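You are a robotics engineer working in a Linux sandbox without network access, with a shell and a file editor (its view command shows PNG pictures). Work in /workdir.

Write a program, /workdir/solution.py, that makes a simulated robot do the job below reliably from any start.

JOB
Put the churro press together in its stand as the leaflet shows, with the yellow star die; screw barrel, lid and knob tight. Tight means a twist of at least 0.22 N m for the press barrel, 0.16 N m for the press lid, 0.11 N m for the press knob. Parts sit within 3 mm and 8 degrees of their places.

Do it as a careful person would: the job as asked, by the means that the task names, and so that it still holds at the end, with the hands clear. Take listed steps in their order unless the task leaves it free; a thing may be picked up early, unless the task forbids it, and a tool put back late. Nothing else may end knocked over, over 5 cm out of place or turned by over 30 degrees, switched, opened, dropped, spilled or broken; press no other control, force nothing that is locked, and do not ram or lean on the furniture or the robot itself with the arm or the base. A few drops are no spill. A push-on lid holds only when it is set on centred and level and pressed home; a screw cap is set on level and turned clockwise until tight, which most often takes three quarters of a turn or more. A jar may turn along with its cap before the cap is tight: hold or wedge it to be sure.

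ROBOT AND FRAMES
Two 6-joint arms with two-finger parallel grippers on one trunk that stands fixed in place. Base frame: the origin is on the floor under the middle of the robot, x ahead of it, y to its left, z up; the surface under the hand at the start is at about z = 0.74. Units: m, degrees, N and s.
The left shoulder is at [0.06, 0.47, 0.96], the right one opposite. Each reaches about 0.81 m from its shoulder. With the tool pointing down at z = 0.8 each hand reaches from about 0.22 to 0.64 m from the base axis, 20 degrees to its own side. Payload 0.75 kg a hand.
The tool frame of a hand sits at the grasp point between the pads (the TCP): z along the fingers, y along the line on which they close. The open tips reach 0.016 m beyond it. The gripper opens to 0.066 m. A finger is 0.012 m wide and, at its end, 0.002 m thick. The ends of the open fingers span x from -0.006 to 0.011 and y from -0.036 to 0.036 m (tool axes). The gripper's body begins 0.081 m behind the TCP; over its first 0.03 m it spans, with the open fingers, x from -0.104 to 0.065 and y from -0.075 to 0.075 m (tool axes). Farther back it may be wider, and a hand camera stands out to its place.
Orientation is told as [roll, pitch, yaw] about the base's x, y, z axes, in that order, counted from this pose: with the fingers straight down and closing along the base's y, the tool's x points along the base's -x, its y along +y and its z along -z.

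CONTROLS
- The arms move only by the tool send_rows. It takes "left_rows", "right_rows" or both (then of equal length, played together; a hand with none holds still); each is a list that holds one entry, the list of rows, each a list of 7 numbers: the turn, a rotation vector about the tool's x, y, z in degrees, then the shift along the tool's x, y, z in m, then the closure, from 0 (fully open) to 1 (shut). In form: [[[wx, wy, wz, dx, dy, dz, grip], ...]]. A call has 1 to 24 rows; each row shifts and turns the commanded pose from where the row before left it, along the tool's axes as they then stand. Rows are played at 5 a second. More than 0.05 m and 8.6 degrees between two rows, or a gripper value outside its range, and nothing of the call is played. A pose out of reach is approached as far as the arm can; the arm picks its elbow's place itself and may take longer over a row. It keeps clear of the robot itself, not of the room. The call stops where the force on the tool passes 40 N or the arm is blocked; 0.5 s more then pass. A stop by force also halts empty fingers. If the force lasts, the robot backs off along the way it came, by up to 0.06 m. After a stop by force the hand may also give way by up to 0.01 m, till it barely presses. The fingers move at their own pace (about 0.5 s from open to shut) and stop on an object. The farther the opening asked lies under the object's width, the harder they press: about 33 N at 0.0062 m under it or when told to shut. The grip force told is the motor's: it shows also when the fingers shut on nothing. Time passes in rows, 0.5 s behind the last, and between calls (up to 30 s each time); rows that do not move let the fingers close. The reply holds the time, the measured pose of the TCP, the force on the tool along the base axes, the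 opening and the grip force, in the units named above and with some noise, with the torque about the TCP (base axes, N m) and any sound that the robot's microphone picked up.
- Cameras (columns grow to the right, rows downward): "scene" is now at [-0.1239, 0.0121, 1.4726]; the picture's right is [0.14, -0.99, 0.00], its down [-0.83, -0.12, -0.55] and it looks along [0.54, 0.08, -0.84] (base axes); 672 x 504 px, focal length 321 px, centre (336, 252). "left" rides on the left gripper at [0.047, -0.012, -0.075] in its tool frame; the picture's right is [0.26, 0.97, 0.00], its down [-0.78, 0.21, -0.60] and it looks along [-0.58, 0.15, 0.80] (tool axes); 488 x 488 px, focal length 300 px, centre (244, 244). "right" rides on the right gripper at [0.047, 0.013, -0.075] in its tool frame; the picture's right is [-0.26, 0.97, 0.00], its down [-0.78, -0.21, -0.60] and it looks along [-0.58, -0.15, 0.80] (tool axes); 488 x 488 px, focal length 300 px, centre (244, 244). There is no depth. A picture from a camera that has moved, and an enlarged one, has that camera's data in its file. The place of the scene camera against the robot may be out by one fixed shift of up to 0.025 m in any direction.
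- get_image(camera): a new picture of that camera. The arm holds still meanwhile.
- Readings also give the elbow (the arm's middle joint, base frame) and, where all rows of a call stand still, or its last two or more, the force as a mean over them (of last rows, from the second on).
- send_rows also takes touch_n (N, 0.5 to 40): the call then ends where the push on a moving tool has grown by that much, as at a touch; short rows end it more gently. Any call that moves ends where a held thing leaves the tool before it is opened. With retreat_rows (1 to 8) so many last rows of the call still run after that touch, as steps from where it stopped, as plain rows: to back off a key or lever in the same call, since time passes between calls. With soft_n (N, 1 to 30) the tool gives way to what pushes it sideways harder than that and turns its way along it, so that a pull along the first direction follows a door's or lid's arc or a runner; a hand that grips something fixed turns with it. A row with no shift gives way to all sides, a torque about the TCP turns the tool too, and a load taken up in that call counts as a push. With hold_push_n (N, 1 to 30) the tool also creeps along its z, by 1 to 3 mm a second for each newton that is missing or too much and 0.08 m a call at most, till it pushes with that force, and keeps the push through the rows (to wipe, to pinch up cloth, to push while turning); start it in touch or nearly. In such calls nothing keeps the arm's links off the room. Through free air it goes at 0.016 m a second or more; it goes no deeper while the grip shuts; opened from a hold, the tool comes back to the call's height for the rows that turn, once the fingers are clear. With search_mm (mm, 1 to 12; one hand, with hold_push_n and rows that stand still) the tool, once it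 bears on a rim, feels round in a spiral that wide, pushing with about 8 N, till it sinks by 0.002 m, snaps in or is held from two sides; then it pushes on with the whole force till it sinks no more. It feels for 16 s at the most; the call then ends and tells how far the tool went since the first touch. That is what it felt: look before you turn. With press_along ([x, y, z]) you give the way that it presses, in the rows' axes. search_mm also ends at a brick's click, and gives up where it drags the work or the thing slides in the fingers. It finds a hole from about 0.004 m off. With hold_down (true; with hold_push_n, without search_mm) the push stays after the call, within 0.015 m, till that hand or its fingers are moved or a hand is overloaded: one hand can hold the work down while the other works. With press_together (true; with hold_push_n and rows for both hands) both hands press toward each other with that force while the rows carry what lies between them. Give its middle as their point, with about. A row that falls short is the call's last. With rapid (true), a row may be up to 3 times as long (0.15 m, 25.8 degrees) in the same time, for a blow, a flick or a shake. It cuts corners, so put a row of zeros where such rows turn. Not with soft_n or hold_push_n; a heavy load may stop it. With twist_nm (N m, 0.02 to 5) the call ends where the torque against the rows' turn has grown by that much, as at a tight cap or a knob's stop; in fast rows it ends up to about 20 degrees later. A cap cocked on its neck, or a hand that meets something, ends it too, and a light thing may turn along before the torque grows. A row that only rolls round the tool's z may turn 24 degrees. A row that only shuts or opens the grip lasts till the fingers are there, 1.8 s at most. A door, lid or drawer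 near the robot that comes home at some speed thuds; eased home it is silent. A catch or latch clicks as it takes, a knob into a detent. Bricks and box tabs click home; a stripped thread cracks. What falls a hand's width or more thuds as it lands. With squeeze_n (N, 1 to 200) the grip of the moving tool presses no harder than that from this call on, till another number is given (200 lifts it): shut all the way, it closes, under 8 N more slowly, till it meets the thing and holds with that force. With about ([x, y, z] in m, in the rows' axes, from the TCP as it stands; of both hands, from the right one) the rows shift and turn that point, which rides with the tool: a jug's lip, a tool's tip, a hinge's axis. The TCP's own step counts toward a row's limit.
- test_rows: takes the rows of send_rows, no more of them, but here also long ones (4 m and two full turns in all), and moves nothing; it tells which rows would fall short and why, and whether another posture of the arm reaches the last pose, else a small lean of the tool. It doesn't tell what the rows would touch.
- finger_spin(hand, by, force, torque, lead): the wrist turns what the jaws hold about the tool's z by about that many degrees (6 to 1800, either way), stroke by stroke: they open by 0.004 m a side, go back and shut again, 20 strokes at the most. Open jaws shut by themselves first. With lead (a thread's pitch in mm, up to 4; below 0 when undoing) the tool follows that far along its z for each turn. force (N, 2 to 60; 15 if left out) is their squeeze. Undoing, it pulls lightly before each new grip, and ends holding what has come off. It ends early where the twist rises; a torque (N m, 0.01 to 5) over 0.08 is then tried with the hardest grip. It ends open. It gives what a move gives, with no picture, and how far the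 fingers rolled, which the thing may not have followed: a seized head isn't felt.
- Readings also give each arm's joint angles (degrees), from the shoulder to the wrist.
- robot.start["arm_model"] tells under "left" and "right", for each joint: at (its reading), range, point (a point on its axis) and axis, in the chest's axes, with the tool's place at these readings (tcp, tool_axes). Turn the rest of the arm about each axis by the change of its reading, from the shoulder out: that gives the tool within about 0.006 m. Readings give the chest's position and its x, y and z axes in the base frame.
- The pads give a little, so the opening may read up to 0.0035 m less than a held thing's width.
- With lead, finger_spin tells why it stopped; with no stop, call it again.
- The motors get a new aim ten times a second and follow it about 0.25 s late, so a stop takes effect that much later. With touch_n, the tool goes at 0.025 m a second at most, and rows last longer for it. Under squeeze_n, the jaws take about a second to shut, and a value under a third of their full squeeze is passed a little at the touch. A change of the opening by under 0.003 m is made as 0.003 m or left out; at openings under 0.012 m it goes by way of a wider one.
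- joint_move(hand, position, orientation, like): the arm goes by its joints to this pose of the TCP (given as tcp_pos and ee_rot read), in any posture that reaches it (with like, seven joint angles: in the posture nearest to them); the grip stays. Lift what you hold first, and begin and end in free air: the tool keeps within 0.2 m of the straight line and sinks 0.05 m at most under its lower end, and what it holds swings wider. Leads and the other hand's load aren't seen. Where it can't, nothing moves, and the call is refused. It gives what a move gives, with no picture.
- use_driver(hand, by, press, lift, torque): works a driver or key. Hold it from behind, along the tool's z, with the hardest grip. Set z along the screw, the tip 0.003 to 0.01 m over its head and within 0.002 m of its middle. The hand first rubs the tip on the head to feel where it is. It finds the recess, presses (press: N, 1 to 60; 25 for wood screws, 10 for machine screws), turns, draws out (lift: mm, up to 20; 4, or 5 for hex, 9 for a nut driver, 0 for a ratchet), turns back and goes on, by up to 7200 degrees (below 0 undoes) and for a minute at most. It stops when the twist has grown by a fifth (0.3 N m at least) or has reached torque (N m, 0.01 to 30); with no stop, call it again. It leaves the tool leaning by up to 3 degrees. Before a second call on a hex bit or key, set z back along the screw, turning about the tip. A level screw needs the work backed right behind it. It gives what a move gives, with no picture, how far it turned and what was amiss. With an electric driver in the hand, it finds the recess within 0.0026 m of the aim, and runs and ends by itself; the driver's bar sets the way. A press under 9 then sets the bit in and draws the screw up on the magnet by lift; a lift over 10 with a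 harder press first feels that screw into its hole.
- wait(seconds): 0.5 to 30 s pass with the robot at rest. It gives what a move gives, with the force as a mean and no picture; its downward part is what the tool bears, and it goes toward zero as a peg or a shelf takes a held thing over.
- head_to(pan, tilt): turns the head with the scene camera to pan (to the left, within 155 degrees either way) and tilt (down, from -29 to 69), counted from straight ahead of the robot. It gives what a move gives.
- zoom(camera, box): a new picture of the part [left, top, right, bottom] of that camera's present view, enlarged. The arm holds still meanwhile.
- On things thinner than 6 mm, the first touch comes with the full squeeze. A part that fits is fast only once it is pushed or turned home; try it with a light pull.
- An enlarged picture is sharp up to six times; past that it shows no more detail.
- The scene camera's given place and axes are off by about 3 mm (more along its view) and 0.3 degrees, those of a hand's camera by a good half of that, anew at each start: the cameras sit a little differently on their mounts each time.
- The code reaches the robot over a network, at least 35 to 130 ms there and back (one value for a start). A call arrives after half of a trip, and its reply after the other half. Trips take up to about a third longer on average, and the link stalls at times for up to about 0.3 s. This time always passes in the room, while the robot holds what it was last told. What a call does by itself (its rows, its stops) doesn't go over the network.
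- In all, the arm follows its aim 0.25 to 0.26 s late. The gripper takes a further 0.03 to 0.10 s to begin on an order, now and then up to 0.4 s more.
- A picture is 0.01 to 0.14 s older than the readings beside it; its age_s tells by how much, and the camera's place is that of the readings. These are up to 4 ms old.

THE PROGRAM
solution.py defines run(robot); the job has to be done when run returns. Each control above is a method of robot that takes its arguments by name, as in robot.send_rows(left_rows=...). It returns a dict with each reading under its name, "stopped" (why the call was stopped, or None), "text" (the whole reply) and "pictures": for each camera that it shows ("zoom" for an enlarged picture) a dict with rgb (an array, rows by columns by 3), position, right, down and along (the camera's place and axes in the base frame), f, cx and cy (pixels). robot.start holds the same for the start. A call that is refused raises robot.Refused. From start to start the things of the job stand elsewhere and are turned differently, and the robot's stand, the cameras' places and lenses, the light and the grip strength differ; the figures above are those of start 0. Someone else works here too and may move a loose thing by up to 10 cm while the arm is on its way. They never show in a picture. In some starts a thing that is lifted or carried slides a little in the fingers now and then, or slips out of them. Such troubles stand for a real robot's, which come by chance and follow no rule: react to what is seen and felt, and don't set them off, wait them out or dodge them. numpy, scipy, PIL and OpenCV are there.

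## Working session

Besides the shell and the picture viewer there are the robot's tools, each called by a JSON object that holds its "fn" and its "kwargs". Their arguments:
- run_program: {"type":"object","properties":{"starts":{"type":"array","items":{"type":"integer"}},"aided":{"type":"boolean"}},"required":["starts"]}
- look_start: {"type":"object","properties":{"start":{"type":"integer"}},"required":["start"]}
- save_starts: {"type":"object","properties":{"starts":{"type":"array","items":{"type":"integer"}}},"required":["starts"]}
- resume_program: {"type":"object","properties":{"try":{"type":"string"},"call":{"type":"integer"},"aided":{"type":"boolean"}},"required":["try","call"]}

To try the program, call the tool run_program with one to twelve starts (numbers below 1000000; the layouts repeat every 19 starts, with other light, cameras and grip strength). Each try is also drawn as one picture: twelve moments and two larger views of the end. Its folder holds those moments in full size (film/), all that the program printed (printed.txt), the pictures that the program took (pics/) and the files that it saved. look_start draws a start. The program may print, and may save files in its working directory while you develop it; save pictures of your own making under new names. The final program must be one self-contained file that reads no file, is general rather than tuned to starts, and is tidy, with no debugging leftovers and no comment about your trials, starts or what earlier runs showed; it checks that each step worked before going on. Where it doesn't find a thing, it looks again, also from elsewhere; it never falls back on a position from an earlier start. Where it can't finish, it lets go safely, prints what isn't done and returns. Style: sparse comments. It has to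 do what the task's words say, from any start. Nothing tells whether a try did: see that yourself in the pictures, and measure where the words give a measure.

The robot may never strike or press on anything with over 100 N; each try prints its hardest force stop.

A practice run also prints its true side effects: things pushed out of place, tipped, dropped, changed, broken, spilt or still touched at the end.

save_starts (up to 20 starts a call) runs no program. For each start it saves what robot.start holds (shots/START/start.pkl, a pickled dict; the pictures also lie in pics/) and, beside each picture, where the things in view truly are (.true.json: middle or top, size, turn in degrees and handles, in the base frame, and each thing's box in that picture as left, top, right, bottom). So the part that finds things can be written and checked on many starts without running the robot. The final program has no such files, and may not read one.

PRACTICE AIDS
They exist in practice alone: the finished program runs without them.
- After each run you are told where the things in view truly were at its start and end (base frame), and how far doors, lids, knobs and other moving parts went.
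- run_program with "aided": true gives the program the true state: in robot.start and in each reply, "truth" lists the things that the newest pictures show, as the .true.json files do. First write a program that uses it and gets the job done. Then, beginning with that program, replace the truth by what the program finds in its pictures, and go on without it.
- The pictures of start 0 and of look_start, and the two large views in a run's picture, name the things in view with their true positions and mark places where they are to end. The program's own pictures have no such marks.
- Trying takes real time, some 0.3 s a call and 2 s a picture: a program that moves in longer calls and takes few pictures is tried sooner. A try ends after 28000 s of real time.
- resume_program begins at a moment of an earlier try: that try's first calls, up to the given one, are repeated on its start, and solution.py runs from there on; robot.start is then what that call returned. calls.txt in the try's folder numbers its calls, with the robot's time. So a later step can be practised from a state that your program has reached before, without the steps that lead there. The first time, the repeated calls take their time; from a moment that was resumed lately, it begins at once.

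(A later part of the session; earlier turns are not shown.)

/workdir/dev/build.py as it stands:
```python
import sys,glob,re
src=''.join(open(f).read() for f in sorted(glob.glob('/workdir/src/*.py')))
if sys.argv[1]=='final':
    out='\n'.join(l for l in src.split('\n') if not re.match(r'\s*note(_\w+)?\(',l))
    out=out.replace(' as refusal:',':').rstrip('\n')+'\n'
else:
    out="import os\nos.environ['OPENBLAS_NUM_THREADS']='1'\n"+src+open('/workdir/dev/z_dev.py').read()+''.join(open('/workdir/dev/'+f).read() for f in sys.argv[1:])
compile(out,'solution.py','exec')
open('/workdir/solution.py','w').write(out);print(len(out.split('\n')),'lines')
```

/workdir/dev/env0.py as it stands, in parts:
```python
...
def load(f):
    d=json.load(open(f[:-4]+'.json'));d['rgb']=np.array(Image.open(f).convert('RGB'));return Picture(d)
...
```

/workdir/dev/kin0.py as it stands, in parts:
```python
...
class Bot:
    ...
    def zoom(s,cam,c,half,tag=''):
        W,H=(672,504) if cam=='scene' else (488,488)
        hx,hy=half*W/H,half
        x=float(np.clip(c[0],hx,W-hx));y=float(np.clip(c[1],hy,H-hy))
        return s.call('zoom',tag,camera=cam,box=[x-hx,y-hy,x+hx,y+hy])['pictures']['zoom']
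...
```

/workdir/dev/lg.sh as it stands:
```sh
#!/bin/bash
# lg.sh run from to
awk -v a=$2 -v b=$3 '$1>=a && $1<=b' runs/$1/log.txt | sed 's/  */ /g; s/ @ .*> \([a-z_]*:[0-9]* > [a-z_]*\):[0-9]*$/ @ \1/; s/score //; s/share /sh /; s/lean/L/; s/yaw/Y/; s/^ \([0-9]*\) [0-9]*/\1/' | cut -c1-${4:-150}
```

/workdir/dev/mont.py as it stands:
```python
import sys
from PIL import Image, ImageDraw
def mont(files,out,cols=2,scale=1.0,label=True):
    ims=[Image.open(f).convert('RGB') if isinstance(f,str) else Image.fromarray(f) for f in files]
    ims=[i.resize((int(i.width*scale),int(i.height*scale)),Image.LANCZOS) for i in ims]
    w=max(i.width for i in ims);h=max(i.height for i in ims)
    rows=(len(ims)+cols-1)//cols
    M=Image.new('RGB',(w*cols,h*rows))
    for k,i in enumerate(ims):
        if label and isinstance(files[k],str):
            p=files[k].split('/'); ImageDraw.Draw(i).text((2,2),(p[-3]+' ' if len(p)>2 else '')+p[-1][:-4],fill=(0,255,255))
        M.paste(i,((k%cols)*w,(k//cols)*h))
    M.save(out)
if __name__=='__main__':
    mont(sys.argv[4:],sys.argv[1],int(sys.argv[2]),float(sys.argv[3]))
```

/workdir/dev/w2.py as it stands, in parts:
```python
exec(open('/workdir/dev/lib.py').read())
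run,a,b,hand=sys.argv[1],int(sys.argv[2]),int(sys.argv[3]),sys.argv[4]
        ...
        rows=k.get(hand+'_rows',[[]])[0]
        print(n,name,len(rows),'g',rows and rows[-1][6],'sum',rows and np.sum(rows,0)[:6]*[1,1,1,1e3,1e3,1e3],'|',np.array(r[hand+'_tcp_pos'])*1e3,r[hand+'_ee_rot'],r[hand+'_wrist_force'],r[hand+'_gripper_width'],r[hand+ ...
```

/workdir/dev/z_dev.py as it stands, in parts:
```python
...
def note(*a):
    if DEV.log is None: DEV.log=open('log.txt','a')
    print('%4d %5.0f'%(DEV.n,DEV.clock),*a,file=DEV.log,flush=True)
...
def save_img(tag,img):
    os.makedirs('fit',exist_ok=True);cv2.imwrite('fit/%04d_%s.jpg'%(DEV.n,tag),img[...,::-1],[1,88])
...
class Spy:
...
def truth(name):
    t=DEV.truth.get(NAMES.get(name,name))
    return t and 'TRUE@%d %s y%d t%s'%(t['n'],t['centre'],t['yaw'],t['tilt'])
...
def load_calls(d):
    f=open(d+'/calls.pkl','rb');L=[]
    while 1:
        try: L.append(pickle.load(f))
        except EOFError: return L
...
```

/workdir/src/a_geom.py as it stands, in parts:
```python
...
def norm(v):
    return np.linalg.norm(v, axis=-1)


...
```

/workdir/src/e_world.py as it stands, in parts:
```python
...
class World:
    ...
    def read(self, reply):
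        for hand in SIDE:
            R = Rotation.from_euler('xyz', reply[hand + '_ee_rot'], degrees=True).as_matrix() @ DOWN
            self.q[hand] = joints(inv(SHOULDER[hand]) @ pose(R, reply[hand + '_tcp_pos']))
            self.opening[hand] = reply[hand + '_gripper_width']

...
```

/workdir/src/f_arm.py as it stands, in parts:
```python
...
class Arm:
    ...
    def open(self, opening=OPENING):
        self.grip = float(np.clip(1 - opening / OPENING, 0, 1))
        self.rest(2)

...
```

```bash
cd /workdir; cat > dev/x15.py <<'E'
def run(robot):
    robot=Spy(robot)
    def snap(tag):
        r=robot.zoom(camera='scene',box=[300,170,468,296]);save_img(tag,r['pictures']['zoom']['rgb'])
        note(tag,*['%s %s'%(n,truth(n)) for n in('ring','barrel','lid','piston','stand')])
    snap('a')
    for n,name,k,r in load_calls('/workdir/runs/031_start126'):
        if 610<n<=618:
            if n==618:
                rows=k['right_rows'][0]
                for i in range(0,16,4): robot.send_rows(right_rows=[rows[i:i+4]]);snap('c%d_%d'%(n,i))
            else:
                x=getattr(robot,name)(**k);note(n,x['right_tcp_pos'],r['right_tcp_pos'],x['right_wrist_force'],x['right_gripper_width']);snap('c%d'%n)
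E
python3 dev/build.py x15.py; python3 -c "
import cv2
a=cv2.imread('runs/031_start126/film.png');print(a.shape)
import pickle
f=open('runs/031_start126/calls.pkl','rb')
while 1:
    c=pickle.load(f)
    if c[0] in (620,631): print(c[:3])
    if c[0]>631: break
"
```

```text
2017 lines
(1000, 1280, 3)
(620, 'zoom', {'camera': 'scene', 'box': [313.18, 214.36, 425.18, 298.36]})
(631, 'zoom', {'camera': 'scene', 'box': [313.5, 214.36, 425.5, 298.36]})
```

```bash
cd /workdir; sed -i 's/box=\[300,170,468,296\]/box=[306,225,446,330]/' dev/x15.py; python3 dev/build.py x15.py
```

```text
2017 lines
```

{"fn": "resume_program", "kwargs": {"try": "031_start126", "call": 610, "aided": true}}

```text
start 126: the program ran to its end; ended at 838 s after 23 calls; force stops 0; side effects: none; picture: runs/032_start126/film.png
truly, at the start (base frame, m): press stand middle [0.43, -0.002, 0.765], turned -179.0 degrees; nozzle ring middle [0.504, 0.17, 0.758], turned 177.0 degrees; star die middle [0.418, 0.237, 0.756], turned 114.0 degrees; sealing ring middle [0.533, 0.28, 0.756], turned -90.0 degrees; press piston middle [0.535, -0.262, 0.844], turned -174.0 degrees; handle bar middle [0.438, -0.21, 0.754], turned -90.0 degrees; press barrel middle [0.538, -0.165, 0.811], turned -90.0 degrees; press lid middle [0.553, -0.408, 0.751], turned 26.0 degrees; press knob middle [0.41, -0.318, 0.759], turned 151.0 degrees; flat die middle [0.443, 0.15, 0.758], turned -90.0 degrees; nozzle tray middle [0.488, 0.23, 0.749], turned -90.0 degrees; round die middle [0.443, 0.31, 0.758], turned -90.0 degrees; barrel tray middle [0.488, -0.25, 0.749], turned -90.0 degrees
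truly, at the end (base frame, m): press stand middle [0.313, -0.041, 0.765], turned -177.0 degrees; nozzle ring middle [0.337, -0.047, 0.819], turned 49.0 degrees; star die middle [0.329, -0.042, 0.822], turned 58.0 degrees; sealing ring middle [0.339, -0.047, 0.819], turned -131.0 degrees; handle bar middle [0.438, -0.21, 0.754], turned -90.0 degrees; press barrel middle [0.395, -0.074, 0.796], turned 42.0 degrees; press lid middle [0.458, -0.104, 0.771], turned -91.0 degrees; press knob middle [0.41, -0.318, 0.759], turned 151.0 degrees; flat die middle [0.444, 0.151, 0.758], turned -90.0 degrees; barrel tray middle [0.488, -0.25, 0.749], turned -90.0 degrees; nozzle tray middle [0.489, 0.231, 0.749], turned -90.0 degrees; round die middle [0.444, 0.311, 0.758], turned -90.0 degrees
```

```bash
cd /workdir; cat runs/032_start126/log.txt | cut -c1-330; D=runs/032_start126/fit; ls $D; python3 dev/mont.py v/a.png 4 0.6 $D/*.jpg
```

```text
   1   815 a ring TRUE@1 [0.313, -0.041, 0.792] y122 t1 barrel TRUE@1 [0.314, -0.041, 0.861] y133 t1 lid TRUE@1 [0.314, -0.042, 0.936] y163 t1 piston TRUE@1 [0.314, -0.04, 0.89] y-141 t1 stand TRUE@1 [0.313, -0.041, 0.765] y-177 t0
   2   818 611 [0.3198, -0.0448, 0.9417] [0.3205, -0.0448, 0.9416] [6.1, 10.1, 9.0] 0.0545
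   3   818 c611 ring TRUE@3 [0.313, -0.041, 0.792] y122 t0 barrel TRUE@3 [0.313, -0.041, 0.861] y133 t0 lid TRUE@3 [0.312, -0.042, 0.936] y82 t1 piston TRUE@3 [0.312, -0.041, 0.89] y-141 t0 stand TRUE@3 [0.313, -0.041, 0.765] y-177 t0
   4   820 612 [0.3206, -0.0443, 0.9411] [0.321, -0.0443, 0.9411] [5.4, 11.4, 8.0] 0.0545
   5   820 c612 ring TRUE@5 [0.313, -0.041, 0.792] y120 t1 barrel TRUE@5 [0.314, -0.041, 0.861] y131 t1 lid TRUE@5 [0.315, -0.041, 0.935] y2 t1 piston TRUE@5 [0.314, -0.04, 0.89] y-143 t1 stand TRUE@5 [0.313, -0.041, 0.765] y-177 t0
   6   823 613 [0.3207, -0.0453, 0.9401] [0.3213, -0.0448, 0.9399] [1.4, 4.4, 4.5] 0.0545
   7   823 c613 ring TRUE@7 [0.313, -0.041, 0.793] y121 t1 barrel TRUE@7 [0.314, -0.042, 0.861] y131 t1 lid TRUE@7 [0.315, -0.043, 0.935] y-78 t1 piston TRUE@7 [0.314, -0.042, 0.89] y-142 t1 stand TRUE@7 [0.313, -0.041, 0.765] y-177 t0
   8   826 614 [0.3213, -0.044, 0.9391] [0.3208, -0.044, 0.9389] [6.4, 12.8, 8.3] 0.0539
   9   826 c614 ring TRUE@9 [0.313, -0.041, 0.792] y121 t1 barrel TRUE@9 [0.314, -0.042, 0.861] y131 t1 lid TRUE@9 [0.314, -0.043, 0.934] y-151 t1 piston TRUE@9 [0.314, -0.041, 0.89] y-142 t1 stand TRUE@9 [0.313, -0.041, 0.765] y-177 t0
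  10   827 615 [0.3214, -0.0438, 0.9391] [0.3208, -0.0439, 0.9389] [-5.1, -8.8, -2.3] 0.0539
  11   827 c615 ring TRUE@11 [0.313, -0.041, 0.792] y121 t1 barrel TRUE@11 [0.314, -0.042, 0.861] y131 t1 lid TRUE@11 [0.314, -0.043, 0.934] y-151 t1 piston TRUE@11 [0.314, -0.041, 0.89] y-142 t1 stand TRUE@11 [0.313, -0.041, 0.765] y-177 t0
  12   829 616 [0.3231, -0.0431, 0.9391] [0.3227, -0.0436, 0.9392] [1.5, 1.2, 0.0] 0.0659
  13   829 c616 ring TRUE@13 [0.312, -0.041, 0.793] y123 t1 barrel TRUE@13 [0.312, -0.04, 0.861] y134 t1 lid TRUE@13 [0.311, -0.04, 0.935] y-149 t1 piston TRUE@13 [0.311, -0.039, 0.89] y-140 t1 stand TRUE@13 [0.313, -0.041, 0.765] y-177 t0
  14   831 617 [0.3239, -0.0443, 0.9562] [0.324, -0.0439, 0.9554] [0.7, -0.1, -9.0] 0.066
  15   831 c617 ring TRUE@15 [0.303, -0.037, 0.802] y123 t8 barrel TRUE@15 [0.313, -0.042, 0.87] y133 t8 lid TRUE@15 [0.322, -0.046, 0.942] y-149 t8 piston TRUE@15 [0.316, -0.043, 0.899] y-140 t9 stand TRUE@15 [0.313, -0.041, 0.765] y-177 t0
  16   832 SOUND right joints allow a turn about the tool's z of: [90.0, -250.0] | heard: thud
  17   832 c618_0 ring TRUE@17 [0.336, -0.048, 0.819] y47 t109 barrel TRUE@17 [0.395, -0.075, 0.796] y40 t109 lid TRUE@17 [0.457, -0.105, 0.772] y-94 t109 piston TRUE@17 [0.438, -0.096, 0.78] y-102 t108 stand TRUE@17 [0.313, -0.041, 0.765] y-177 t0
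  19   834 c618_4 ring TRUE@19 [0.337, -0.047, 0.819] y49 t109 barrel TRUE@19 [0.395, -0.074, 0.796] y42 t109 lid TRUE@19 [0.458, -0.104, 0.771] y-91 t109 piston TRUE@19 [0.439, -0.095, 0.78] y-101 t108 stand TRUE@19 [0.313, -0.041, 0.765] y-177 t0
  21   836 c618_8 ring TRUE@21 [0.337, -0.047, 0.819] y49 t109 barrel TRUE@21 [0.395, -0.074, 0.796] y42 t109 lid TRUE@21 [0.458, -0.104, 0.771] y-91 t109 piston TRUE@21 [0.439, -0.095, 0.78] y-101 t108 stand TRUE@21 [0.313, -0.041, 0.765] y-177 t0
  23   837 c618_12 ring TRUE@23 [0.337, -0.047, 0.819] y49 t109 barrel TRUE@23 [0.395, -0.074, 0.796] y42 t109 lid TRUE@23 [0.458, -0.104, 0.771] y-91 t109 piston TRUE@23 [0.439, -0.095, 0.78] y-101 t108 stand TRUE@23 [0.313, -0.041, 0.765] y-177 t0
0001_a.jpg
0003_c611.jpg
0005_c612.jpg
0007_c613.jpg
0009_c614.jpg
0011_c615.jpg
0013_c616.jpg
0015_c617.jpg
0017_c618_0.jpg
0019_c618_4.jpg
0021_c618_8.jpg
0023_c618_12.jpg
```

View /workdir/v/a.png

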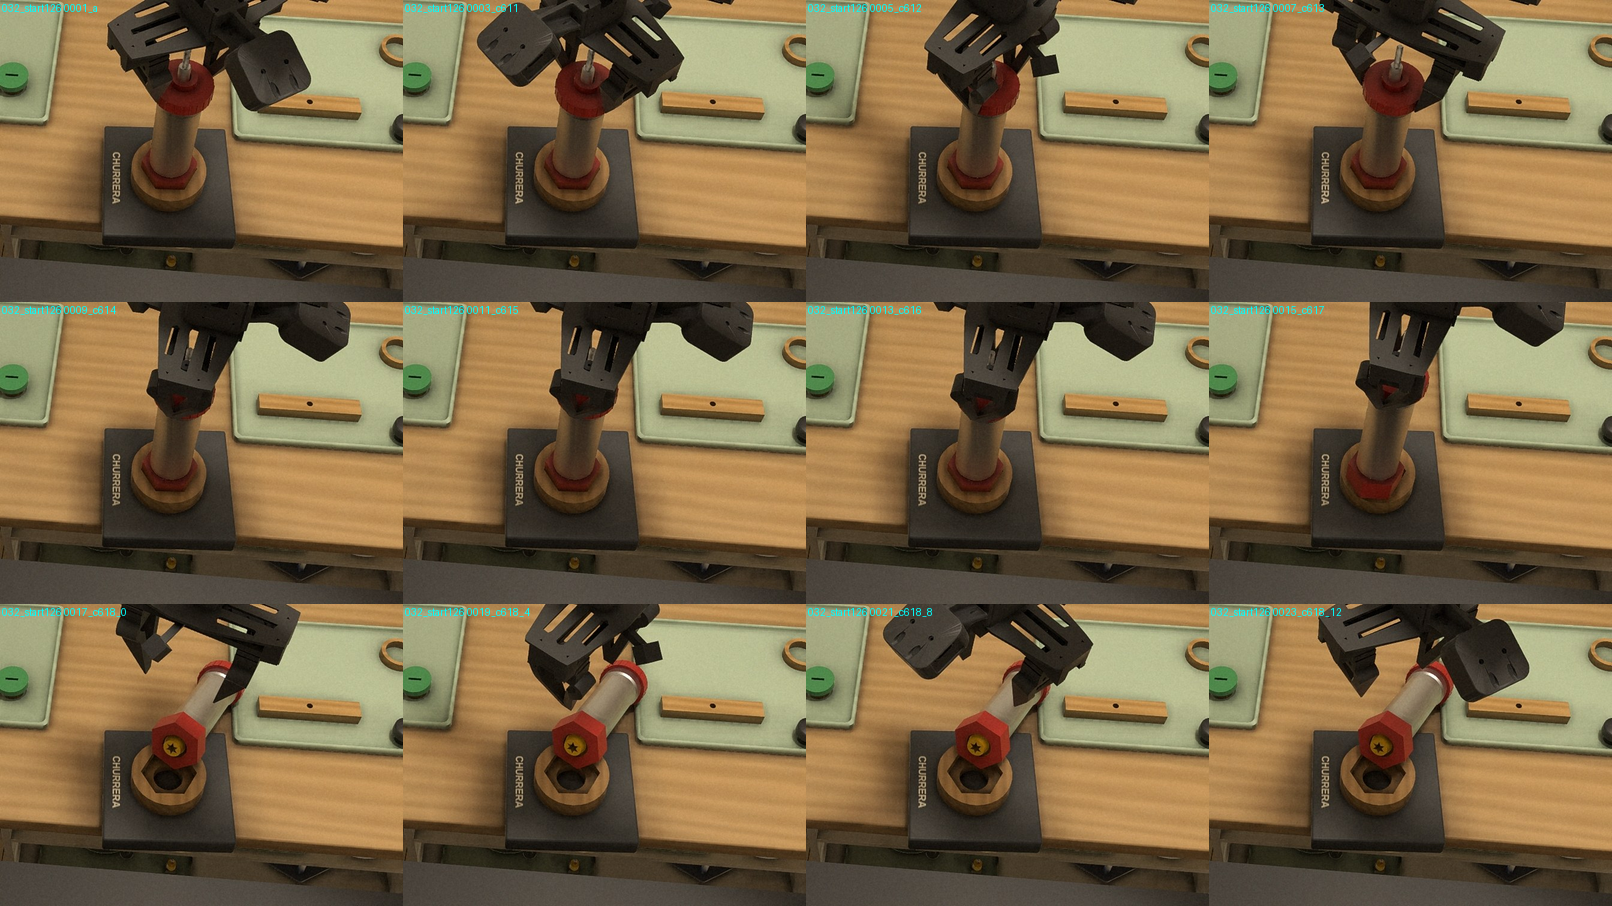

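```bash
cd /workdir; export OPENBLAS_NUM_THREADS=1; cat > dev/w3.py <<'E'
exec(open('/workdir/dev/lib.py').read())
import re
part=sys.argv[1]
for d in sorted(sum([glob.glob('/workdir/runs/%s_start*'%r) for r in sys.argv[2:]],[])):
    L=open(d+'/log.txt').read().split('\n');C={c[0]:c for c in load_calls(d)}
    ns=[int(l.split()[0]) for l in L if ' screw '+part in l]
    if not ns: continue
    groups=np.split(ns,np.flatnonzero(np.diff(ns)>4)+1);out=[]
    for g in groups:
        hand=[k for k in C[g[0]][2] if k.endswith('_rows')][0][:-5]
        w=[C[n][3][hand+'_gripper_width']*1e3 for n in [g[0]-1,*g] if hand+'_gripper_width' in C[n][3]]
        e=g[-1]
        try:
            a,b=C[e+1][3],C[e+2][3]
            jump=norm(np.subtract(b[hand+'_tcp_pos'],a[hand+'_tcp_pos']))*1e3;df=norm(np.subtract(b[hand+'_wrist_force'],a[hand+'_wrist_force']))
        except KeyError: jump=df=-1
        out.append('%.1f>%.1f j%.1f'%(w[0],w[-1],jump))
    ih=[re.findall(r'\(\S+ \S+ (\S+)',l)[0] for l in L if 'in hand '+part in l][-1:]
    print(d[-12:].strip('s/'),'%.0fN'%C[g[0]][3][hand+'_grip_force'],ih,' | '.join(out))
E
python3 dev/w3.py lid 027 028 029 031
```

```text
028_start58 33N ['-16.9'] 54.6>54.4 j0.0 | 54.5>54.5 j1.0 | 54.6>54.6 j0.1 | 54.3>54.3 j0.3
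028_start59 31N ['-18.8'] 53.3>53.3 j1.3 | 54.9>54.9 j1.4 | 53.3>53.3 j1.2 | 54.9>54.9 j0.3
028_start60 30N ['-17.6'] 53.8>53.5 j0.2 | 54.7>54.7 j1.3 | 53.6>53.5 j1.3 | 54.7>54.7 j0.4
028_start66 27N ['-17.1'] 54.7>54.7 j1.1 | 53.6>53.6 j0.7 | 54.7>54.7 j0.5 | 53.6>53.6 j1.2
028_start71 21N ['-17.1'] 54.2>53.8 j1.4 | 55.0>55.0 j0.3 | 53.8>53.8 j0.4 | 55.0>55.0 j2.0
028_start73 33N ['-17.9'] 54.8>54.8 j0.1 | 53.6>53.6 j1.7 | 54.8>54.8 j0.5 | 53.3>53.3 j1.6
028_start76 22N ['-16.0'] 53.5>53.5 j0.0 | 55.1>55.1 j0.5 | 53.5>53.5 j1.2 | 55.1>55.1 j0.1
028_start86 33N ['-17.2'] 54.8>54.8 j0.4 | 53.3>53.3 j1.4 | 54.8>54.8 j0.9 | 53.3>53.3 j0.9
029_start100 24N ['-16.7'] 53.5>53.3 j1.3 | 54.9>54.9 j0.9 | 53.5>53.5 j0.9 | 54.7>54.7 j0.4
029_start102 26N ['-17.1'] 53.4>53.4 j1.7 | 54.9>54.9 j0.2 | 53.4>53.4 j1.7 | 54.9>54.9 j0.6
029_start104 33N ['-17.1'] 54.9>54.9 j1.8 | 54.6>54.6 j0.2 | 54.9>54.9 j1.3 | 54.6>54.6 j0.0
029_start108 23N ['-17.2'] 55.0>55.0 j0.7 | 53.5>53.5 j2.1 | 55.0>55.0 j1.7 | 53.5>53.5 j1.3
029_start112 32N ['-16.7'] 53.6>53.4 j0.7 | 54.9>54.9 j1.2 | 53.6>53.6 j0.3 | 54.9>54.9 j0.1
029_start96 25N ['-17.3'] 54.4>53.6 j0.3 | 54.7>54.7 j0.1 | 53.6>53.6 j0.0 | 54.7>54.7 j0.1
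029_start97 25N ['-17.4'] 53.2>53.4 j1.5 | 54.8>54.8 j1.1 | 53.2>53.2 j0.2 | 54.8>54.8 j0.9
029_start99 24N ['-17.5'] 55.0>55.0 j1.4 | 53.3>53.3 j0.2 | 55.0>55.0 j0.0 | 53.3>53.3 j1.1
031_start101 31N ['-16.8'] 53.4>53.2 j0.9 | 54.9>54.9 j1.9 | 53.2>53.2 j1.7 | 54.7>54.7 j0.6
031_start103 33N ['-17.0'] 55.0>55.0 j0.1 | 54.6>54.6 j0.4 | 54.8>54.8 j0.2 | 54.3>54.3 j0.2
031_start106 30N ['-15.5'] 54.3>54.0 j0.4 | 54.3>54.1 j1.0 | 54.3>54.5 j0.9 | 54.1>54.1 j0.5
031_start113 33N ['-16.4'] 54.3>53.7 j0.1 | 54.3>54.6 j0.4 | 54.0>54.0 j0.2 | 54.6>54.3 j0.5
031_start114 34N ['-17.7'] 54.7>54.7 j0.0 | 53.1>53.1 j0.8 | 54.7>54.7 j0.1 | 53.1>53.1 j0.3
031_start116 33N ['-16.9'] 55.0>54.7 j1.5 | 54.5>54.5 j1.7 | 55.0>55.0 j1.8 | 54.7>54.7 j0.0
031_start117 21N ['-17.5'] 54.8>54.5 j1.5 | 54.1>53.8 j1.2 | 54.5>54.5 j0.7 | 54.5>53.5 j1.4
031_start124 33N ['-16.3'] 55.2>54.9 j0.5 | 54.6>54.6 j0.1 | 55.2>55.2 j0.9 | 54.6>54.6 j0.0
031_start126 32N ['-19.7'] 54.5>53.9 j1.9
031_start128 33N ['-18.0'] 53.1>53.1 j2.0 | 54.8>54.8 j1.4 | 53.1>53.1 j1.0 | 54.8>54.8 j0.6
031_start130 28N ['-17.1'] 54.9>54.6 j0.6 | 53.6>53.6 j1.9 | 54.9>54.9 j1.7 | 53.6>53.6 j0.3
```

```bash
cd /workdir; cat > dev/x15.py <<'E'
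def run(robot):
    robot=Spy(robot)
    def snap(tag,x=None):
        r=robot.zoom(camera='scene',box=[306,225,446,330]);save_img(tag,r['pictures']['zoom']['rgb'])
        note(tag,*['%s %s'%(n,truth(n)[8:]) for n in('ring','lid')],x and (x['right_tcp_pos'],x['right_wrist_force'],x['right_moment'][2]))
    C={c[0]:c for c in load_calls('/workdir/runs/031_start126')}
    for n in range(611,617):
        x=getattr(robot,C[n][1])(**C[n][2])
        if n>613 or 1: snap('c%d'%n,x)
    for a in (-5,-5,-10,-20,-40,-80):
        k=max(1,abs(a)//20);x=robot.send_rows(right_rows=[[[0,0,a/k,0,0,0,0]]*k]);snap('roll%d'%a,x)
    for i in range(5):
        x=robot.send_rows(right_rows=[[[0,0,0,0,0,-.005,0]]]);snap('up',x)
E
python3 dev/build.py x15.py
```

```text
2017 lines
```

{"fn": "resume_program", "kwargs": {"try": "031_start126", "call": 610, "aided": true}}

```text
start 126: the program ran to its end; ended at 840 s after 34 calls; force stops 0; side effects: none; picture: runs/033_start126/film.png
truly, at the start (base frame, m): press stand middle [0.43, -0.002, 0.765], turned -179.0 degrees; nozzle ring middle [0.504, 0.17, 0.758], turned 177.0 degrees; star die middle [0.418, 0.237, 0.756], turned 114.0 degrees; sealing ring middle [0.533, 0.28, 0.756], turned -90.0 degrees; press piston middle [0.535, -0.262, 0.844], turned -174.0 degrees; handle bar middle [0.438, -0.21, 0.754], turned -90.0 degrees; press barrel middle [0.538, -0.165, 0.811], turned -90.0 degrees; press lid middle [0.553, -0.408, 0.751], turned 26.0 degrees; press knob middle [0.41, -0.318, 0.759], turned 151.0 degrees; flat die middle [0.443, 0.15, 0.758], turned -90.0 degrees; nozzle tray middle [0.488, 0.23, 0.749], turned -90.0 degrees; round die middle [0.443, 0.31, 0.758], turned -90.0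 degrees; barrel tray middle [0.488, -0.25, 0.749], turned -90.0 degrees
truly, at the end (base frame, m): press stand middle [0.313, -0.041, 0.765], turned -177.0 degrees; nozzle ring middle [0.312, -0.041, 0.792], turned 123.0 degrees; press piston middle [0.312, -0.04, 0.89], turned -140.0 degrees; handle bar middle [0.438, -0.21, 0.754], turned -90.0 degrees; press barrel middle [0.312, -0.041, 0.861], turned 134.0 degrees; press lid middle [0.312, -0.041, 0.934], turned -148.0 degrees; press knob middle [0.41, -0.318, 0.759], turned 151.0 degrees; flat die middle [0.444, 0.151, 0.758], turned -90.0 degrees; barrel tray middle [0.488, -0.25, 0.749], turned -90.0 degrees; nozzle tray middle [0.489, 0.231, 0.749], turned -90.0 degrees; round die middle [0.444, 0.311, 0.758], turned -90.0 degrees
```

```bash
cd /workdir; cat runs/033_start126/log.txt | cut -c1-250
```

```text
   2   818 c611 ring 0.313, -0.041, 0.792] y122 t0 lid 0.313, -0.042, 0.936] y82 t1 ([0.3204, -0.045, 0.9416], [1.4, 1.4, 2.1], 0.06)
   4   820 c612 ring 0.313, -0.041, 0.792] y122 t1 lid 0.315, -0.041, 0.935] y2 t1 ([0.3209, -0.0444, 0.941], [2.3, 5.6, 5.1], 0.03)
   6   823 c613 ring 0.313, -0.041, 0.793] y121 t1 lid 0.315, -0.043, 0.935] y-78 t1 ([0.3209, -0.0451, 0.9399], [1.7, 3.6, 2.2], 0.02)
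   8   826 c614 ring 0.313, -0.041, 0.792] y120 t1 lid 0.314, -0.043, 0.934] y-151 t1 ([0.3209, -0.0438, 0.9389], [3.0, 6.0, 3.4], 0.06)
  10   827 c615 ring [0.313, -0.041, 0.792] y120 t1 lid [0.314, -0.042, 0.934] y-151 t1 ([0.321, -0.0434, 0.9389], [-1.1, 0.0, 0.7], -0.05)
  12   828 c616 ring [0.312, -0.041, 0.793] y123 t1 lid [0.31, -0.04, 0.935] y-148 t1 ([0.3216, -0.0439, 0.939], [-2.1, -3.6, -2.1], -0.07)
  14   830 roll-5 ring [0.312, -0.041, 0.792] y123 t0 lid [0.312, -0.041, 0.934] y-148 t0 ([0.3224, -0.0437, 0.9391], [-1.7, -2.7, -1.1], -0.06)
  16   831 roll-5 ring [0.312, -0.041, 0.792] y123 t0 lid [0.312, -0.041, 0.934] y-148 t0 ([0.3221, -0.0427, 0.9388], [-4.5, -7.2, -2.5], -0.02)
  18   832 roll-10 ring [0.312, -0.041, 0.792] y123 t0 lid [0.312, -0.041, 0.934] y-148 t0 ([0.3225, -0.0429, 0.9389], [-4.9, -8.2, -3.4], 0.02)
  20   833 roll-20 ring [0.312, -0.041, 0.792] y123 t0 lid [0.312, -0.041, 0.934] y-148 t0 ([0.3226, -0.0435, 0.9389], [-6.6, -12.3, -6.0], 0.03)
  22   834 roll-40 ring [0.312, -0.041, 0.792] y123 t0 lid [0.312, -0.041, 0.934] y-148 t0 ([0.3222, -0.0431, 0.9391], [-3.5, -4.5, -2.4], -0.04)
  24   836 roll-80 ring [0.312, -0.041, 0.792] y123 t0 lid [0.312, -0.041, 0.934] y-148 t0 ([0.3226, -0.0433, 0.9392], [-2.9, -3.1, -2.2], -0.02)
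  26   836 up ring [0.312, -0.041, 0.792] y123 t0 lid [0.312, -0.041, 0.934] y-148 t0 ([0.3219, -0.0445, 0.9395], [-6.7, -11.4, -6.1], -0.02)
  28   837 up ring [0.312, -0.041, 0.792] y123 t0 lid [0.312, -0.041, 0.934] y-148 t0 ([0.3215, -0.0445, 0.9436], [-4.4, -9.5, -7.1], 0.02)
  30   838 up ring [0.312, -0.041, 0.792] y123 t0 lid [0.312, -0.041, 0.934] y-148 t0 ([0.3214, -0.0443, 0.9464], [-4.0, -8.4, -7.8], 0.0)
  32   839 up ring [0.312, -0.041, 0.792] y123 t0 lid [0.312, -0.041, 0.934] y-148 t0 ([0.321, -0.0438, 0.9506], [-3.7, -6.8, -7.0], -0.02)
  34   840 up ring [0.312, -0.041, 0.792] y123 t0 lid [0.312, -0.041, 0.934] y-148 t0 ([0.3208, -0.0431, 0.9551], [-2.1, -6.6, -7.6], -0.01)
```

```bash
cd /workdir; for s in 103 128; do n=$(grep "SUNK bar" runs/031_start$s/log.txt | head -1 | awk '{print $1}'); echo == $s $n; dev/lg.sh 031_start$s $((n-34)) $((n+8)) 140; done
```

```text
== 103 373
339 line up [ 1.48 -2.41 1.39 -0.65 -0.47 -0.02]
340 line up [-0.36 -0.58 1.49 -0.16 -0.13 0.09]
341 lower [-0.56 0.10 -12.22 -0.08 -0.06 0.10] pushed 0.5 [4.5, -4.8, 7.2]
342 lower [-0.24 -0.67 -8.71 -0.08 -0.06 0.03] pushed 0.0 [4.0, -4.2, 6.3]
343 lower [-0.60 -0.22 -4.51 -0.08 -0.06 0.04] pushed 0.0 [3.5, -4.9, 6.1]
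344 lower [-0.67 -0.09 -1.51 -0.07 -0.07 0.05] pushed 0.0 [3.3, -4.6, 5.8]
345 lower [-0.35 -0.39 0.49 -0.14 -0.14 0.06] pushed 0.0 [1.5, -3.0, 6.1]
346 lower [-0.24 -0.45 -0.71 -0.07 -0.07 0.07] pushed 0.0 [4.1, -5.1, 6.0]
347 lower [-0.15 -0.45 -0.71 -0.07 -0.07 0.07] pushed 0.7 [4.7, -3.9, 5.8]
348 lower [-0.44 -0.44 0.09 -0.07 -0.07 0.08] pushed 0.4 [3.2, -4.2, 6.1]
349 CLOSED barrel 45.3 33.0 [-0.13 -0.13 0.99 -0.07 -0.07 -0.02]
351 see barrel scene 0.86 sh 0.64 chi 1.1 [ 0.35 -0.72 -0.09 -0.07 -0.26 -0.00] (398.6 70.4 772.2 L 0.4 Y 45)
351 in hand barrel 45.3 (0.9 -0.3 -132.5 L 0.3 Y 90) TRUE@351 [0.399, 0.071, 0.837] y66 t0
353 travel left [ -60. 18. 86. -1. 76. -137.] miss [ 0. -0.15 0.64 0.03 -0.54 -0.16]
354 see stand scene 0.97 sh 0.53 chi 0.1 [ 0.07 0.03 -0.14 0.04 0.02 0.10] (280.1 84.2 739.8 L 0.1 Y 77)
355 see stand left 0.93 sh 0.30 chi 1.8 [-0.24 0.24 0.53 -0.06 0.19 -0.03] (279.8 84.4 740.5 L 0.2 Y 77)
356 see ring scene 0.90 sh 0.39 chi 0.6 [ 0.09 0.15 0.16 0.05 0.03 -0.01] (280.4 84.0 780.1 L 0.2 Y 17)
357 see ring left 0.95 sh 0.30 chi 2.7 [ 0.32 0.33 0.38 -0.12 0.01 0.06] (280.6 84.2 780.4 L 0.1 Y 17)
358 see barrel left 0.91 sh 0.89 chi 8.7 [-0.10 -0.27 -0.31 -0.76 0.07 -0.00] (279.5 84.8 823.1 L 0.8 Y 167)
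359 see barrel scene 0.89 sh 0.60 chi 2.0 [-0.16 -0.31 -0.24 -0.09 -0.13 0.00] (279.4 84.6 823.0 L 0.6 Y 167)
359 in hand barrel 44.9 (0.5 -0.2 -132.7 L 0.2 Y 90) TRUE@359 [0.28, 0.086, 0.887] y-176 t1
361 line up [ 0.94 -0.43 -0.33 -0.16 -0.09 -0.03]
362 line up [ 1.38 -0.89 0.98 -0.18 -0.19 0.08]
363 line up [-0.70 0.62 1.48 -0.19 -0.19 0.07]
364 line up [-0.01 0.21 1.18 -0.19 -0.19 0.07]
365 lower [-0.08 0.24 -0.12 -0.18 -0.19 0.09] pushed 0.0 [1.8, -3.2, 5.6]
366 lower [ 0.04 0.06 -9.02 -0.18 -0.19 0.09] pushed 0.0 [0.6, -3.8, 6.0]
367 lower [ 0.25 -0.43 -7.42 -0.18 -0.20 0.10] pushed 0.0 [1.6, -3.2, 5.8]
368 lower [ 0.22 -0.73 -5.63 -0.28 -0.18 0.11] pushed 0.0 [1.3, -3.4, 5.6]
369 lower [ 0.10 -0.09 -4.22 -0.18 -0.20 0.12] pushed 0.0 [1.6, -3.5, 5.5]
370 lower [ 0.38 -0.36 -2.92 -0.30 -0.28 0.12] pushed 0.0 [2.1, -3.6, 7.1]
371 lower [ 0.44 0.06 -2.91 -0.20 -0.30 0.12] pushed 1.5 [2.1, -4.3, 11.0]
372 lower [-0.18 1.13 -3.02 0.04 -0.15 0.13] pushed 3.0 [5.4, -9.5, 15.8]
373 lower [-0.45 1.62 -2.92 0.16 -0.08 0.03] pushed 4.4 [4.9, -10.0, 17.0]
373 SUNK barrel left -0.1 (-1.8 -1.2 63.4 L 0.2 Y 90)
374 screw barrel 80 twist -0.10 lag 0.55 (-2.7 -1.5 62.7 L 0.5 Y 10) [1.3, -2.7, 12.6]
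375 screw barrel 160 twist -0.08 lag 0.75 (-3.3 -0.8 62.1 L 0.3 Y -69) [3.2, -5.6, 15.0]
376 screw barrel 240 twist -0.07 lag 0.43 (-2.8 -0.6 60.9 L 0.0 Y -150) [-2.3, 4.5, 8.1]
377 screw barrel 299 twist -0.02 lag 0.57 (-2.4 -0.9 60.3 L 0.3 Y 152) [2.0, -3.6, 12.1]
== 128 349
315 lower [ 0.14 0.45 -2.26 0.37 -0.49 -0.12] pushed 0.1 [3.2, 0.5, 5.7]
316 lower [-0.05 0.35 -0.86 0.37 -0.50 -0.13] pushed 0.0 [3.7, 1.9, 5.7]
317 lower [-0.24 0.35 0.54 0.37 -0.50 -0.14] pushed 0.0 [3.2, 1.6, 5.9]
318 CLOSED barrel 45.5 33.0 [ 1.04 0.64 3.25 0.60 -0.87 -0.03]
320 see barrel scene 0.76 sh 0.56 chi 0.7 [ 0.51 0.03 0.20 -0.11 -0.32 0.00] (437.4 -185.0 779.9 L 0.6 Y -0)
320 in hand barrel 45.5 (3.3 -1.2 -130.0 L 1.3 Y -60) TRUE@320 [0.44, -0.185, 0.845] y83 t1
322 travel right [ 62. 24. 78. 1. 79. -147.] miss [ 0.14 0.62 0.25 -0.34 -0.31 0.32]
323 see stand scene 0.98 sh 0.55 chi 0.2 [ 0.28 -0.01 -0.46 -0.04 -0.05 -0.05] (276.6 -55.3 739.6 L 0.1 Y 91)
324 see stand right 0.90 sh 0.38 chi 1.6 [-0.11 0.13 -0.21 -0.11 0.24 -0.19] (276.2 -55.2 739.8 L 0.2 Y 90)
325 see ring scene 0.89 sh 0.44 chi 4.5 [-0.20 -0.50 -0.16 -0.15 -0.06 -0.08] (276.5 -55.9 780.2 L 0.1 Y 91)
326 see ring right 0.94 sh 0.29 chi 0.8 [ 0.11 -0.22 -0.06 0.07 -0.02 -0.16] (276.8 -55.7 780.3 L 0.2 Y 90)
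327 see barrel right 0.94 sh 0.90 chi 1.7 [ 0.18 -0.35 -0.07 -0.21 -0.18 0.00] (276.6 -57.2 819.2 L 0.9 Y 151)
328 see barrel scene 0.92 sh 0.39 chi 0.9 [-0.12 -0.28 -0.05 -0.06 -0.08 -0.00] (276.5 -57.4 819.3 L 0.9 Y 151)
328 in hand barrel 45.5 (3.3 -0.9 -129.9 L 1.1 Y -60) TRUE@328 [0.279, -0.057, 0.884] y-126 t1
330 line up [ 0.76 2.20 2.03 0.48 -0.20 -0.16]
331 line up [ 1.23 -1.44 -7.63 0.63 -0.45 -0.18]
332 line up [ 1.24 1.10 -4.56 0.46 -0.19 0.28]
333 line up [-0.41 -1.28 -8.06 0.09 0.06 0.28]
334 line up [ 0.54 1.90 -4.77 0.41 -0.10 0.27]
335 line up [-1.11 -1.07 -7.06 0.09 0.06 0.28]
336 line up [ 1.16 -0.06 -5.96 0.22 0.02 0.27]
337 line up [ 0.74 1.90 -4.57 0.41 -0.10 0.27]
339 lower [-0.67 -1.36 -7.86 -0.05 0.09 0.25] pushed 0.0 [1.2, 2.5, 3.1]
340 lower [-0.46 -0.93 -3.97 -0.05 0.09 0.23] pushed 0.0 [1.4, 2.2, 5.4]
341 lower [-0.25 -0.51 0.22 0.04 0.14 0.20] pushed 0.0 [1.8, 2.5, 4.5]
342 lower [-0.33 -0.49 -8.57 -0.05 0.08 0.19] pushed 0.0 [1.9, 2.8, 4.8]
343 lower [ 0.48 -0.38 -6.47 -0.05 0.08 0.18] pushed 0.0 [1.5, 2.4, 5.0]
344 lower [ 0.48 -0.07 -5.18 -0.05 0.08 0.17] pushed 0.0 [2.2, 2.7, 5.6]
345 lower [ 0.47 0.22 -4.19 0.03 0.13 0.17] pushed 0.2 [1.7, 2.6, 4.8]
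346 lower [ 0.18 0.23 -3.19 0.03 0.13 0.16] pushed 0.4 [3.3, 4.1, 9.5]
347 lower [-0.66 -1.51 -3.19 -0.29 0.29 0.15] pushed 1.9 [5.7, 7.6, 13.8]
348 lower [-1.03 -1.94 -3.00 -0.48 0.41 0.14] pushed 3.2 [6.9, 12.3, 14.8]
349 lower [-1.01 -2.04 -2.71 -0.61 0.45 0.13] pushed 4.3 [7.6, 12.0, 15.6]
349 SUNK barrel left -0.3 (1.8 -1.4 63.2 L 0.8 Y 60)
354 see barrel right 0.95 sh 1.00 chi 1.2 [-0.29 -0.54 -0.01 0.02 -0.01 -0.00] (276.1 -55.8 803.5 L 0.0 Y 150)
354 REGRIP barrel (-0.4 0.2 63.6 L 0.0 Y 60) TRUE@354 [0.279, -0.056, 0.868] y-128 t0
356 line up [-0.72 -0.09 0.69 -0.19 0.20 -0.04]
357 line up [ 1.52 0.49 -2.18 0.23 -0.14 -0.11]
```

```bash
cd /workdir; for d in runs/028_start* runs/029_start* runs/031_start*; do echo -n "${d##*/} "; grep -E "PLAN bar|in hand bar|SUNK bar" $d/log.txt | sed 's/  */ /g; s/.*PLAN bar \([a-z]*\) tilt \([0-9]*\).*/\1 t\2/; s/.*in hand bar [0-9.]* \(([^)]*)\).*/\1/; s/.*SUNK bar left \([-0-9.]*\).*/SUNK \1/; s/lean/L/; s/yaw/Y/' | tr '\n' ';' | cut -c1-230; echo; done
```

```text
028_start58  270 394 PLAN barrel right tilt 20 cost 4.8 (direct inf, first 0.1 last 0.2) (272.0 -15.0 740.0 L 0.0 Y 0); 287 422 in hand barrel 42.3 (-34.6 0.8 -102.7 L 20.2 Y -47) TRUE@287 [0.489, -0.104, 0.842] y19 t1; 305 443 PLAN barrel le

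028_start59  323 447 PLAN barrel right tilt 0 cost 0.2 (direct 0.2, first 0.0 last 0.2) False; 338 467 in hand barrel 44.7 (1.5 -0.4 -132.8 L 0.7 Y -45) TRUE@338 [0.44, -0.167, 0.847] y-30 t0; 346 475 in hand barrel 44.7 (1.5 -0.4 -133.1 L 0.

028_start60  278 388 PLAN barrel right tilt 0 cost 0.2 (direct 0.2, first 0.0 last 0.2) False; 293 410 in hand barrel 45.7 (2.1 0.0 -131.6 L 0.8 Y -45) TRUE@293 [0.441, -0.15, 0.842] y-69 t1; 301 418 in hand barrel 45.7 (2.1 -0.0 -131.8 L 0.7

028_start64  271 405 PLAN barrel right tilt 45 cost 6.0 (direct inf, first 1.1 last 0.2) (398.0 104.0 740.0 L 0.0 Y 0); 287 432 in hand barrel 42.5 (-48.3 0.1 -59.3 L 45.6 Y 112) TRUE@287 [0.402, -0.172, 0.804] y64 t89; 307 467 PLAN barrel le

028_start66  259 353 PLAN barrel right tilt 60 cost 6.8 (direct inf, first 1.2 last 0.2) (268.5 -1.0 740.0 L 0.0 Y 0); 274 376 in hand barrel 41.0 (-59.4 -0.1 -45.9 L 60.2 Y 74) TRUE@274 [0.452, -0.063, 0.8] y-115 t89; 299 407 PLAN barrel lef

028_start71  273 396 PLAN barrel right tilt 0 cost 0.3 (direct 0.3, first 0.0 last 0.3) False; 288 417 in hand barrel 45.6 (2.0 -0.9 -131.8 L 1.0 Y -60) TRUE@288 [0.442, -0.182, 0.845] y82 t0; 296 424 in hand barrel 45.6 (1.8 -0.7 -131.9 L 0.

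028_start72  263 374 PLAN barrel right tilt 75 cost 8.6 (direct inf, first 1.5 last 0.2) (272.0 -165.5 740.0 L 0.0 Y 0); 279 399 in hand barrel 42.4 (-64.6 0.1 -29.6 L 74.5 Y 90) TRUE@279 [0.467, -0.174, 0.8] y-169 t90; 303 428 PLAN barrel ri

028_start73  272 381 PLAN barrel right tilt 45 cost 6.3 (direct inf, first 1.1 last 0.2) (405.0 107.5 740.0 L 0.0 Y 0); 289 412 in hand barrel 41.1 (47.4 -0.3 -59.3 L 45.2 Y -101) TRUE@289 [0.491, -0.17, 0.801] y84 t88; 310 446 PLAN barrel le

028_start76  267 380 PLAN barrel right tilt 20 cost 4.6 (direct inf, first 0.1 last 0.2) (279.0 -1.0 740.0 L 0.0 Y 0); 283 406 in hand barrel 41.3 (-35.5 0.2 -103.0 L 20.7 Y -47) TRUE@283 [0.488, -0.065, 0.843] y-90 t1; 309 437 PLAN barrel le

028_start86  261 364 PLAN barrel right tilt 60 cost 7.0 (direct inf, first 1.2 last 0.2) (398.0 65.5 740.0 L 0.0 Y 0); 280 394 in hand barrel 42.5 (-58.0 0.4 -45.6 L 59.9 Y 74) TRUE@280 [0.316, -0.011, 0.803] y119 t89; 302 426 PLAN barrel lef

029_start100  235 357 PLAN barrel left tilt 0 cost 0.3 (direct 0.3, first 0.1 last 0.2) 0; 251 381 in hand barrel 46.1 (0.8 -0.5 -132.6 L 0.5 Y 15) TRUE@251 [0.337, 0.043, 0.844] y171 t1; 259 388 in hand barrel 46.1 (0.4 -0.9 -132.2 L 0.5 Y 15

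029_start101 
029_start102  241 351 PLAN barrel right tilt 45 cost 6.0 (direct inf, first 1.0 last 0.2) (398.0 104.0 740.0 L 0.0 Y 0); 258 380 in hand barrel 42.4 (-47.5 -0.3 -60.1 L 44.7 Y 112) TRUE@258 [0.4, -0.173, 0.804] y75 t89; 277 411 PLAN barrel lef

029_start103 
029_start104  276 382 PLAN barrel right tilt 60 cost 6.7 (direct inf, first 1.2 last 0.2) (272.0 -1.0 740.0 L 0.0 Y 0); 295 414 in hand barrel 41.1 (-58.1 0.3 -44.8 L 61.6 Y 75) TRUE@295 [0.452, -0.062, 0.796] y-106 t91; 309 429 PLAN barrel ri

029_start106 
029_start108  280 416 PLAN barrel right tilt 20 cost 4.4 (direct inf, first 0.1 last 0.2) (272.0 55.0 740.0 L 0.0 Y 0); 296 443 in hand barrel 41.1 (-34.0 -0.0 -103.6 L 19.9 Y -47) TRUE@296 [0.442, -0.05, 0.841] y-90 t1; 317 467 PLAN barrel le

029_start110 
029_start112  261 370 PLAN barrel right tilt 45 cost 5.6 (direct inf, first 0.8 last 0.2) (324.5 69.0 740.0 L 0.0 Y 0); 279 401 in hand barrel 41.1 (-47.5 -0.5 -59.3 L 44.4 Y -67) TRUE@279 [0.557, -0.002, 0.837] y14 t2; 298 422 PLAN barrel lef

029_start96  310 472 PLAN barrel right tilt 30 cost 4.9 (direct inf, first 0.1 last 0.2) (401.5 69.0 740.0 L 0.0 Y 0); 327 504 in hand barrel 41.8 (-48.6 -0.1 -97.3 L 29.4 Y -63) TRUE@327 [0.488, -0.102, 0.839] y20 t1; 363 547 PLAN barrel lef

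029_start97  406 589 PLAN barrel right tilt 0 cost 0.3 (direct 0.3, first 0.0 last 0.2) 0; 421 610 in hand barrel 44.8 (2.3 -0.5 -132.6 L 1.0 Y -45) TRUE@421 [0.444, -0.161, 0.844] y-32 t1; 436 623 PLAN barrel right tilt 0 cost 0.2 (direct 0.

029_start99  257 356 PLAN barrel right tilt 20 cost 4.6 (direct inf, first 0.1 last 0.2) (265.0 -1.0 740.0 L 0.0 Y 0); 272 381 in hand barrel 41.3 (-32.5 0.1 -104.2 L 19.5 Y -47) TRUE@272 [0.492, -0.063, 0.841] y-90 t1; 306 424 PLAN barrel le

031_start101  321 432 PLAN barrel right tilt 30 cost 5.2 (direct inf, first 0.1 last 0.2) (412.0 69.0 740.0 L 0.0 Y 0); 338 460 in hand barrel 42.4 (-50.0 -0.0 -96.6 L 30.1 Y -34) TRUE@338 [0.49, -0.115, 0.842] y-93 t1; 360 487 PLAN barrel lef

031_start103  297 430 PLAN barrel right tilt 30 cost 5.0 (direct inf, first 0.1 last 0.2) (401.5 69.0 740.0 L 0.0 Y 0); 314 456 in hand barrel 42.0 (-49.0 0.1 -96.7 L 29.6 Y -17) TRUE@314 [0.453, -0.104, 0.844] y21 t1; 333 480 PLAN barrel left

031_start106  492 653 PLAN barrel right tilt 45 cost 6.1 (direct inf, first 0.1 last 0.3) (317.5 174.0 740.0 L 0.0 Y 0); 510 683 in hand barrel 41.2 (-48.1 0.2 -59.3 L 44.9 Y -79) TRUE@510 [0.559, -0.108, 0.839] y-118 t1; 535 713 PLAN barrel l

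031_start113  289 384 PLAN barrel left tilt 20 cost 4.4 (direct inf, first 0.1 last 0.2) (272.0 58.5 740.0 L 0.0 Y 0); 306 412 in hand barrel 41.4 (-33.4 -0.5 -103.8 L 20.0 Y 47) TRUE@306 [0.432, 0.003, 0.842] y-147 t1; 329 436 PLAN barrel lef

031_start114  270 376 PLAN barrel right tilt 20 cost 4.5 (direct inf, first 0.1 last 0.2) (275.5 -1.0 740.0 L 0.0 Y 0); 287 401 in hand barrel 41.1 (-33.0 -0.2 -104.5 L 19.5 Y -46) TRUE@287 [0.487, -0.066, 0.842] y-90 t1; 311 428 PLAN barrel l

031_start116  301 433 PLAN barrel right tilt 0 cost 0.3 (direct 0.3, first 0.0 last 0.2) 0; 318 457 in hand barrel 44.6 (1.3 -0.1 -133.3 L 0.2 Y -45) TRUE@318 [0.444, -0.161, 0.845] y-31 t0; 326 465 in hand barrel 44.6 (1.0 0.1 -133.2 L 0.2 Y 

031_start117  287 417 PLAN barrel right tilt 0 cost 0.2 (direct 0.2, first 0.0 last 0.2) 0; 302 439 in hand barrel 45.5 (2.1 -0.1 -132.8 L 0.9 Y -60) TRUE@302 [0.44, -0.151, 0.842] y-69 t1; 310 447 in hand barrel 45.5 (1.7 -0.1 -132.9 L 0.8 Y 

031_start124  242 334 PLAN barrel right tilt 60 cost 7.1 (direct inf, first 1.1 last 0.2) (426.0 135.5 740.0 L 0.0 Y 0); 259 360 in hand barrel 42.3 (-59.3 0.6 -45.7 L 59.6 Y 74) TRUE@259 [0.315, -0.011, 0.799] y112 t89; 287 393 PLAN barrel le

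031_start126  274 400 PLAN barrel right tilt 20 cost 4.9 (direct inf, first 0.3 last 0.4) (314.0 -144.5 740.0 L 0.0 Y 0); 292 429 in hand barrel 41.1 (-33.7 -0.7 -102.0 L 20.7 Y 16) TRUE@292 [0.536, -0.167, 0.842] y-90 t1; 316 458 PLAN barrel 

031_start128  304 431 PLAN barrel right tilt 0 cost 0.2 (direct 0.2, first 0.0 last 0.2) 0; 320 453 in hand barrel 45.5 (3.3 -1.2 -130.0 L 1.3 Y -60) TRUE@320 [0.44, -0.185, 0.845] y83 t1; 328 461 in hand barrel 45.5 (3.3 -0.9 -129.9 L 1.1 Y -

031_start129 
031_start130  280 403 PLAN barrel right tilt 45 cost 6.3 (direct inf, first 1.0 last 0.2) (401.5 104.0 740.0 L 0.0 Y 0); 309 446 PLAN barrel right tilt 60 cost 6.7 (direct inf, first 1.1 last 0.2) (401.5 104.0 740.0 L 0.0 Y 0); 328 490 in hand
```

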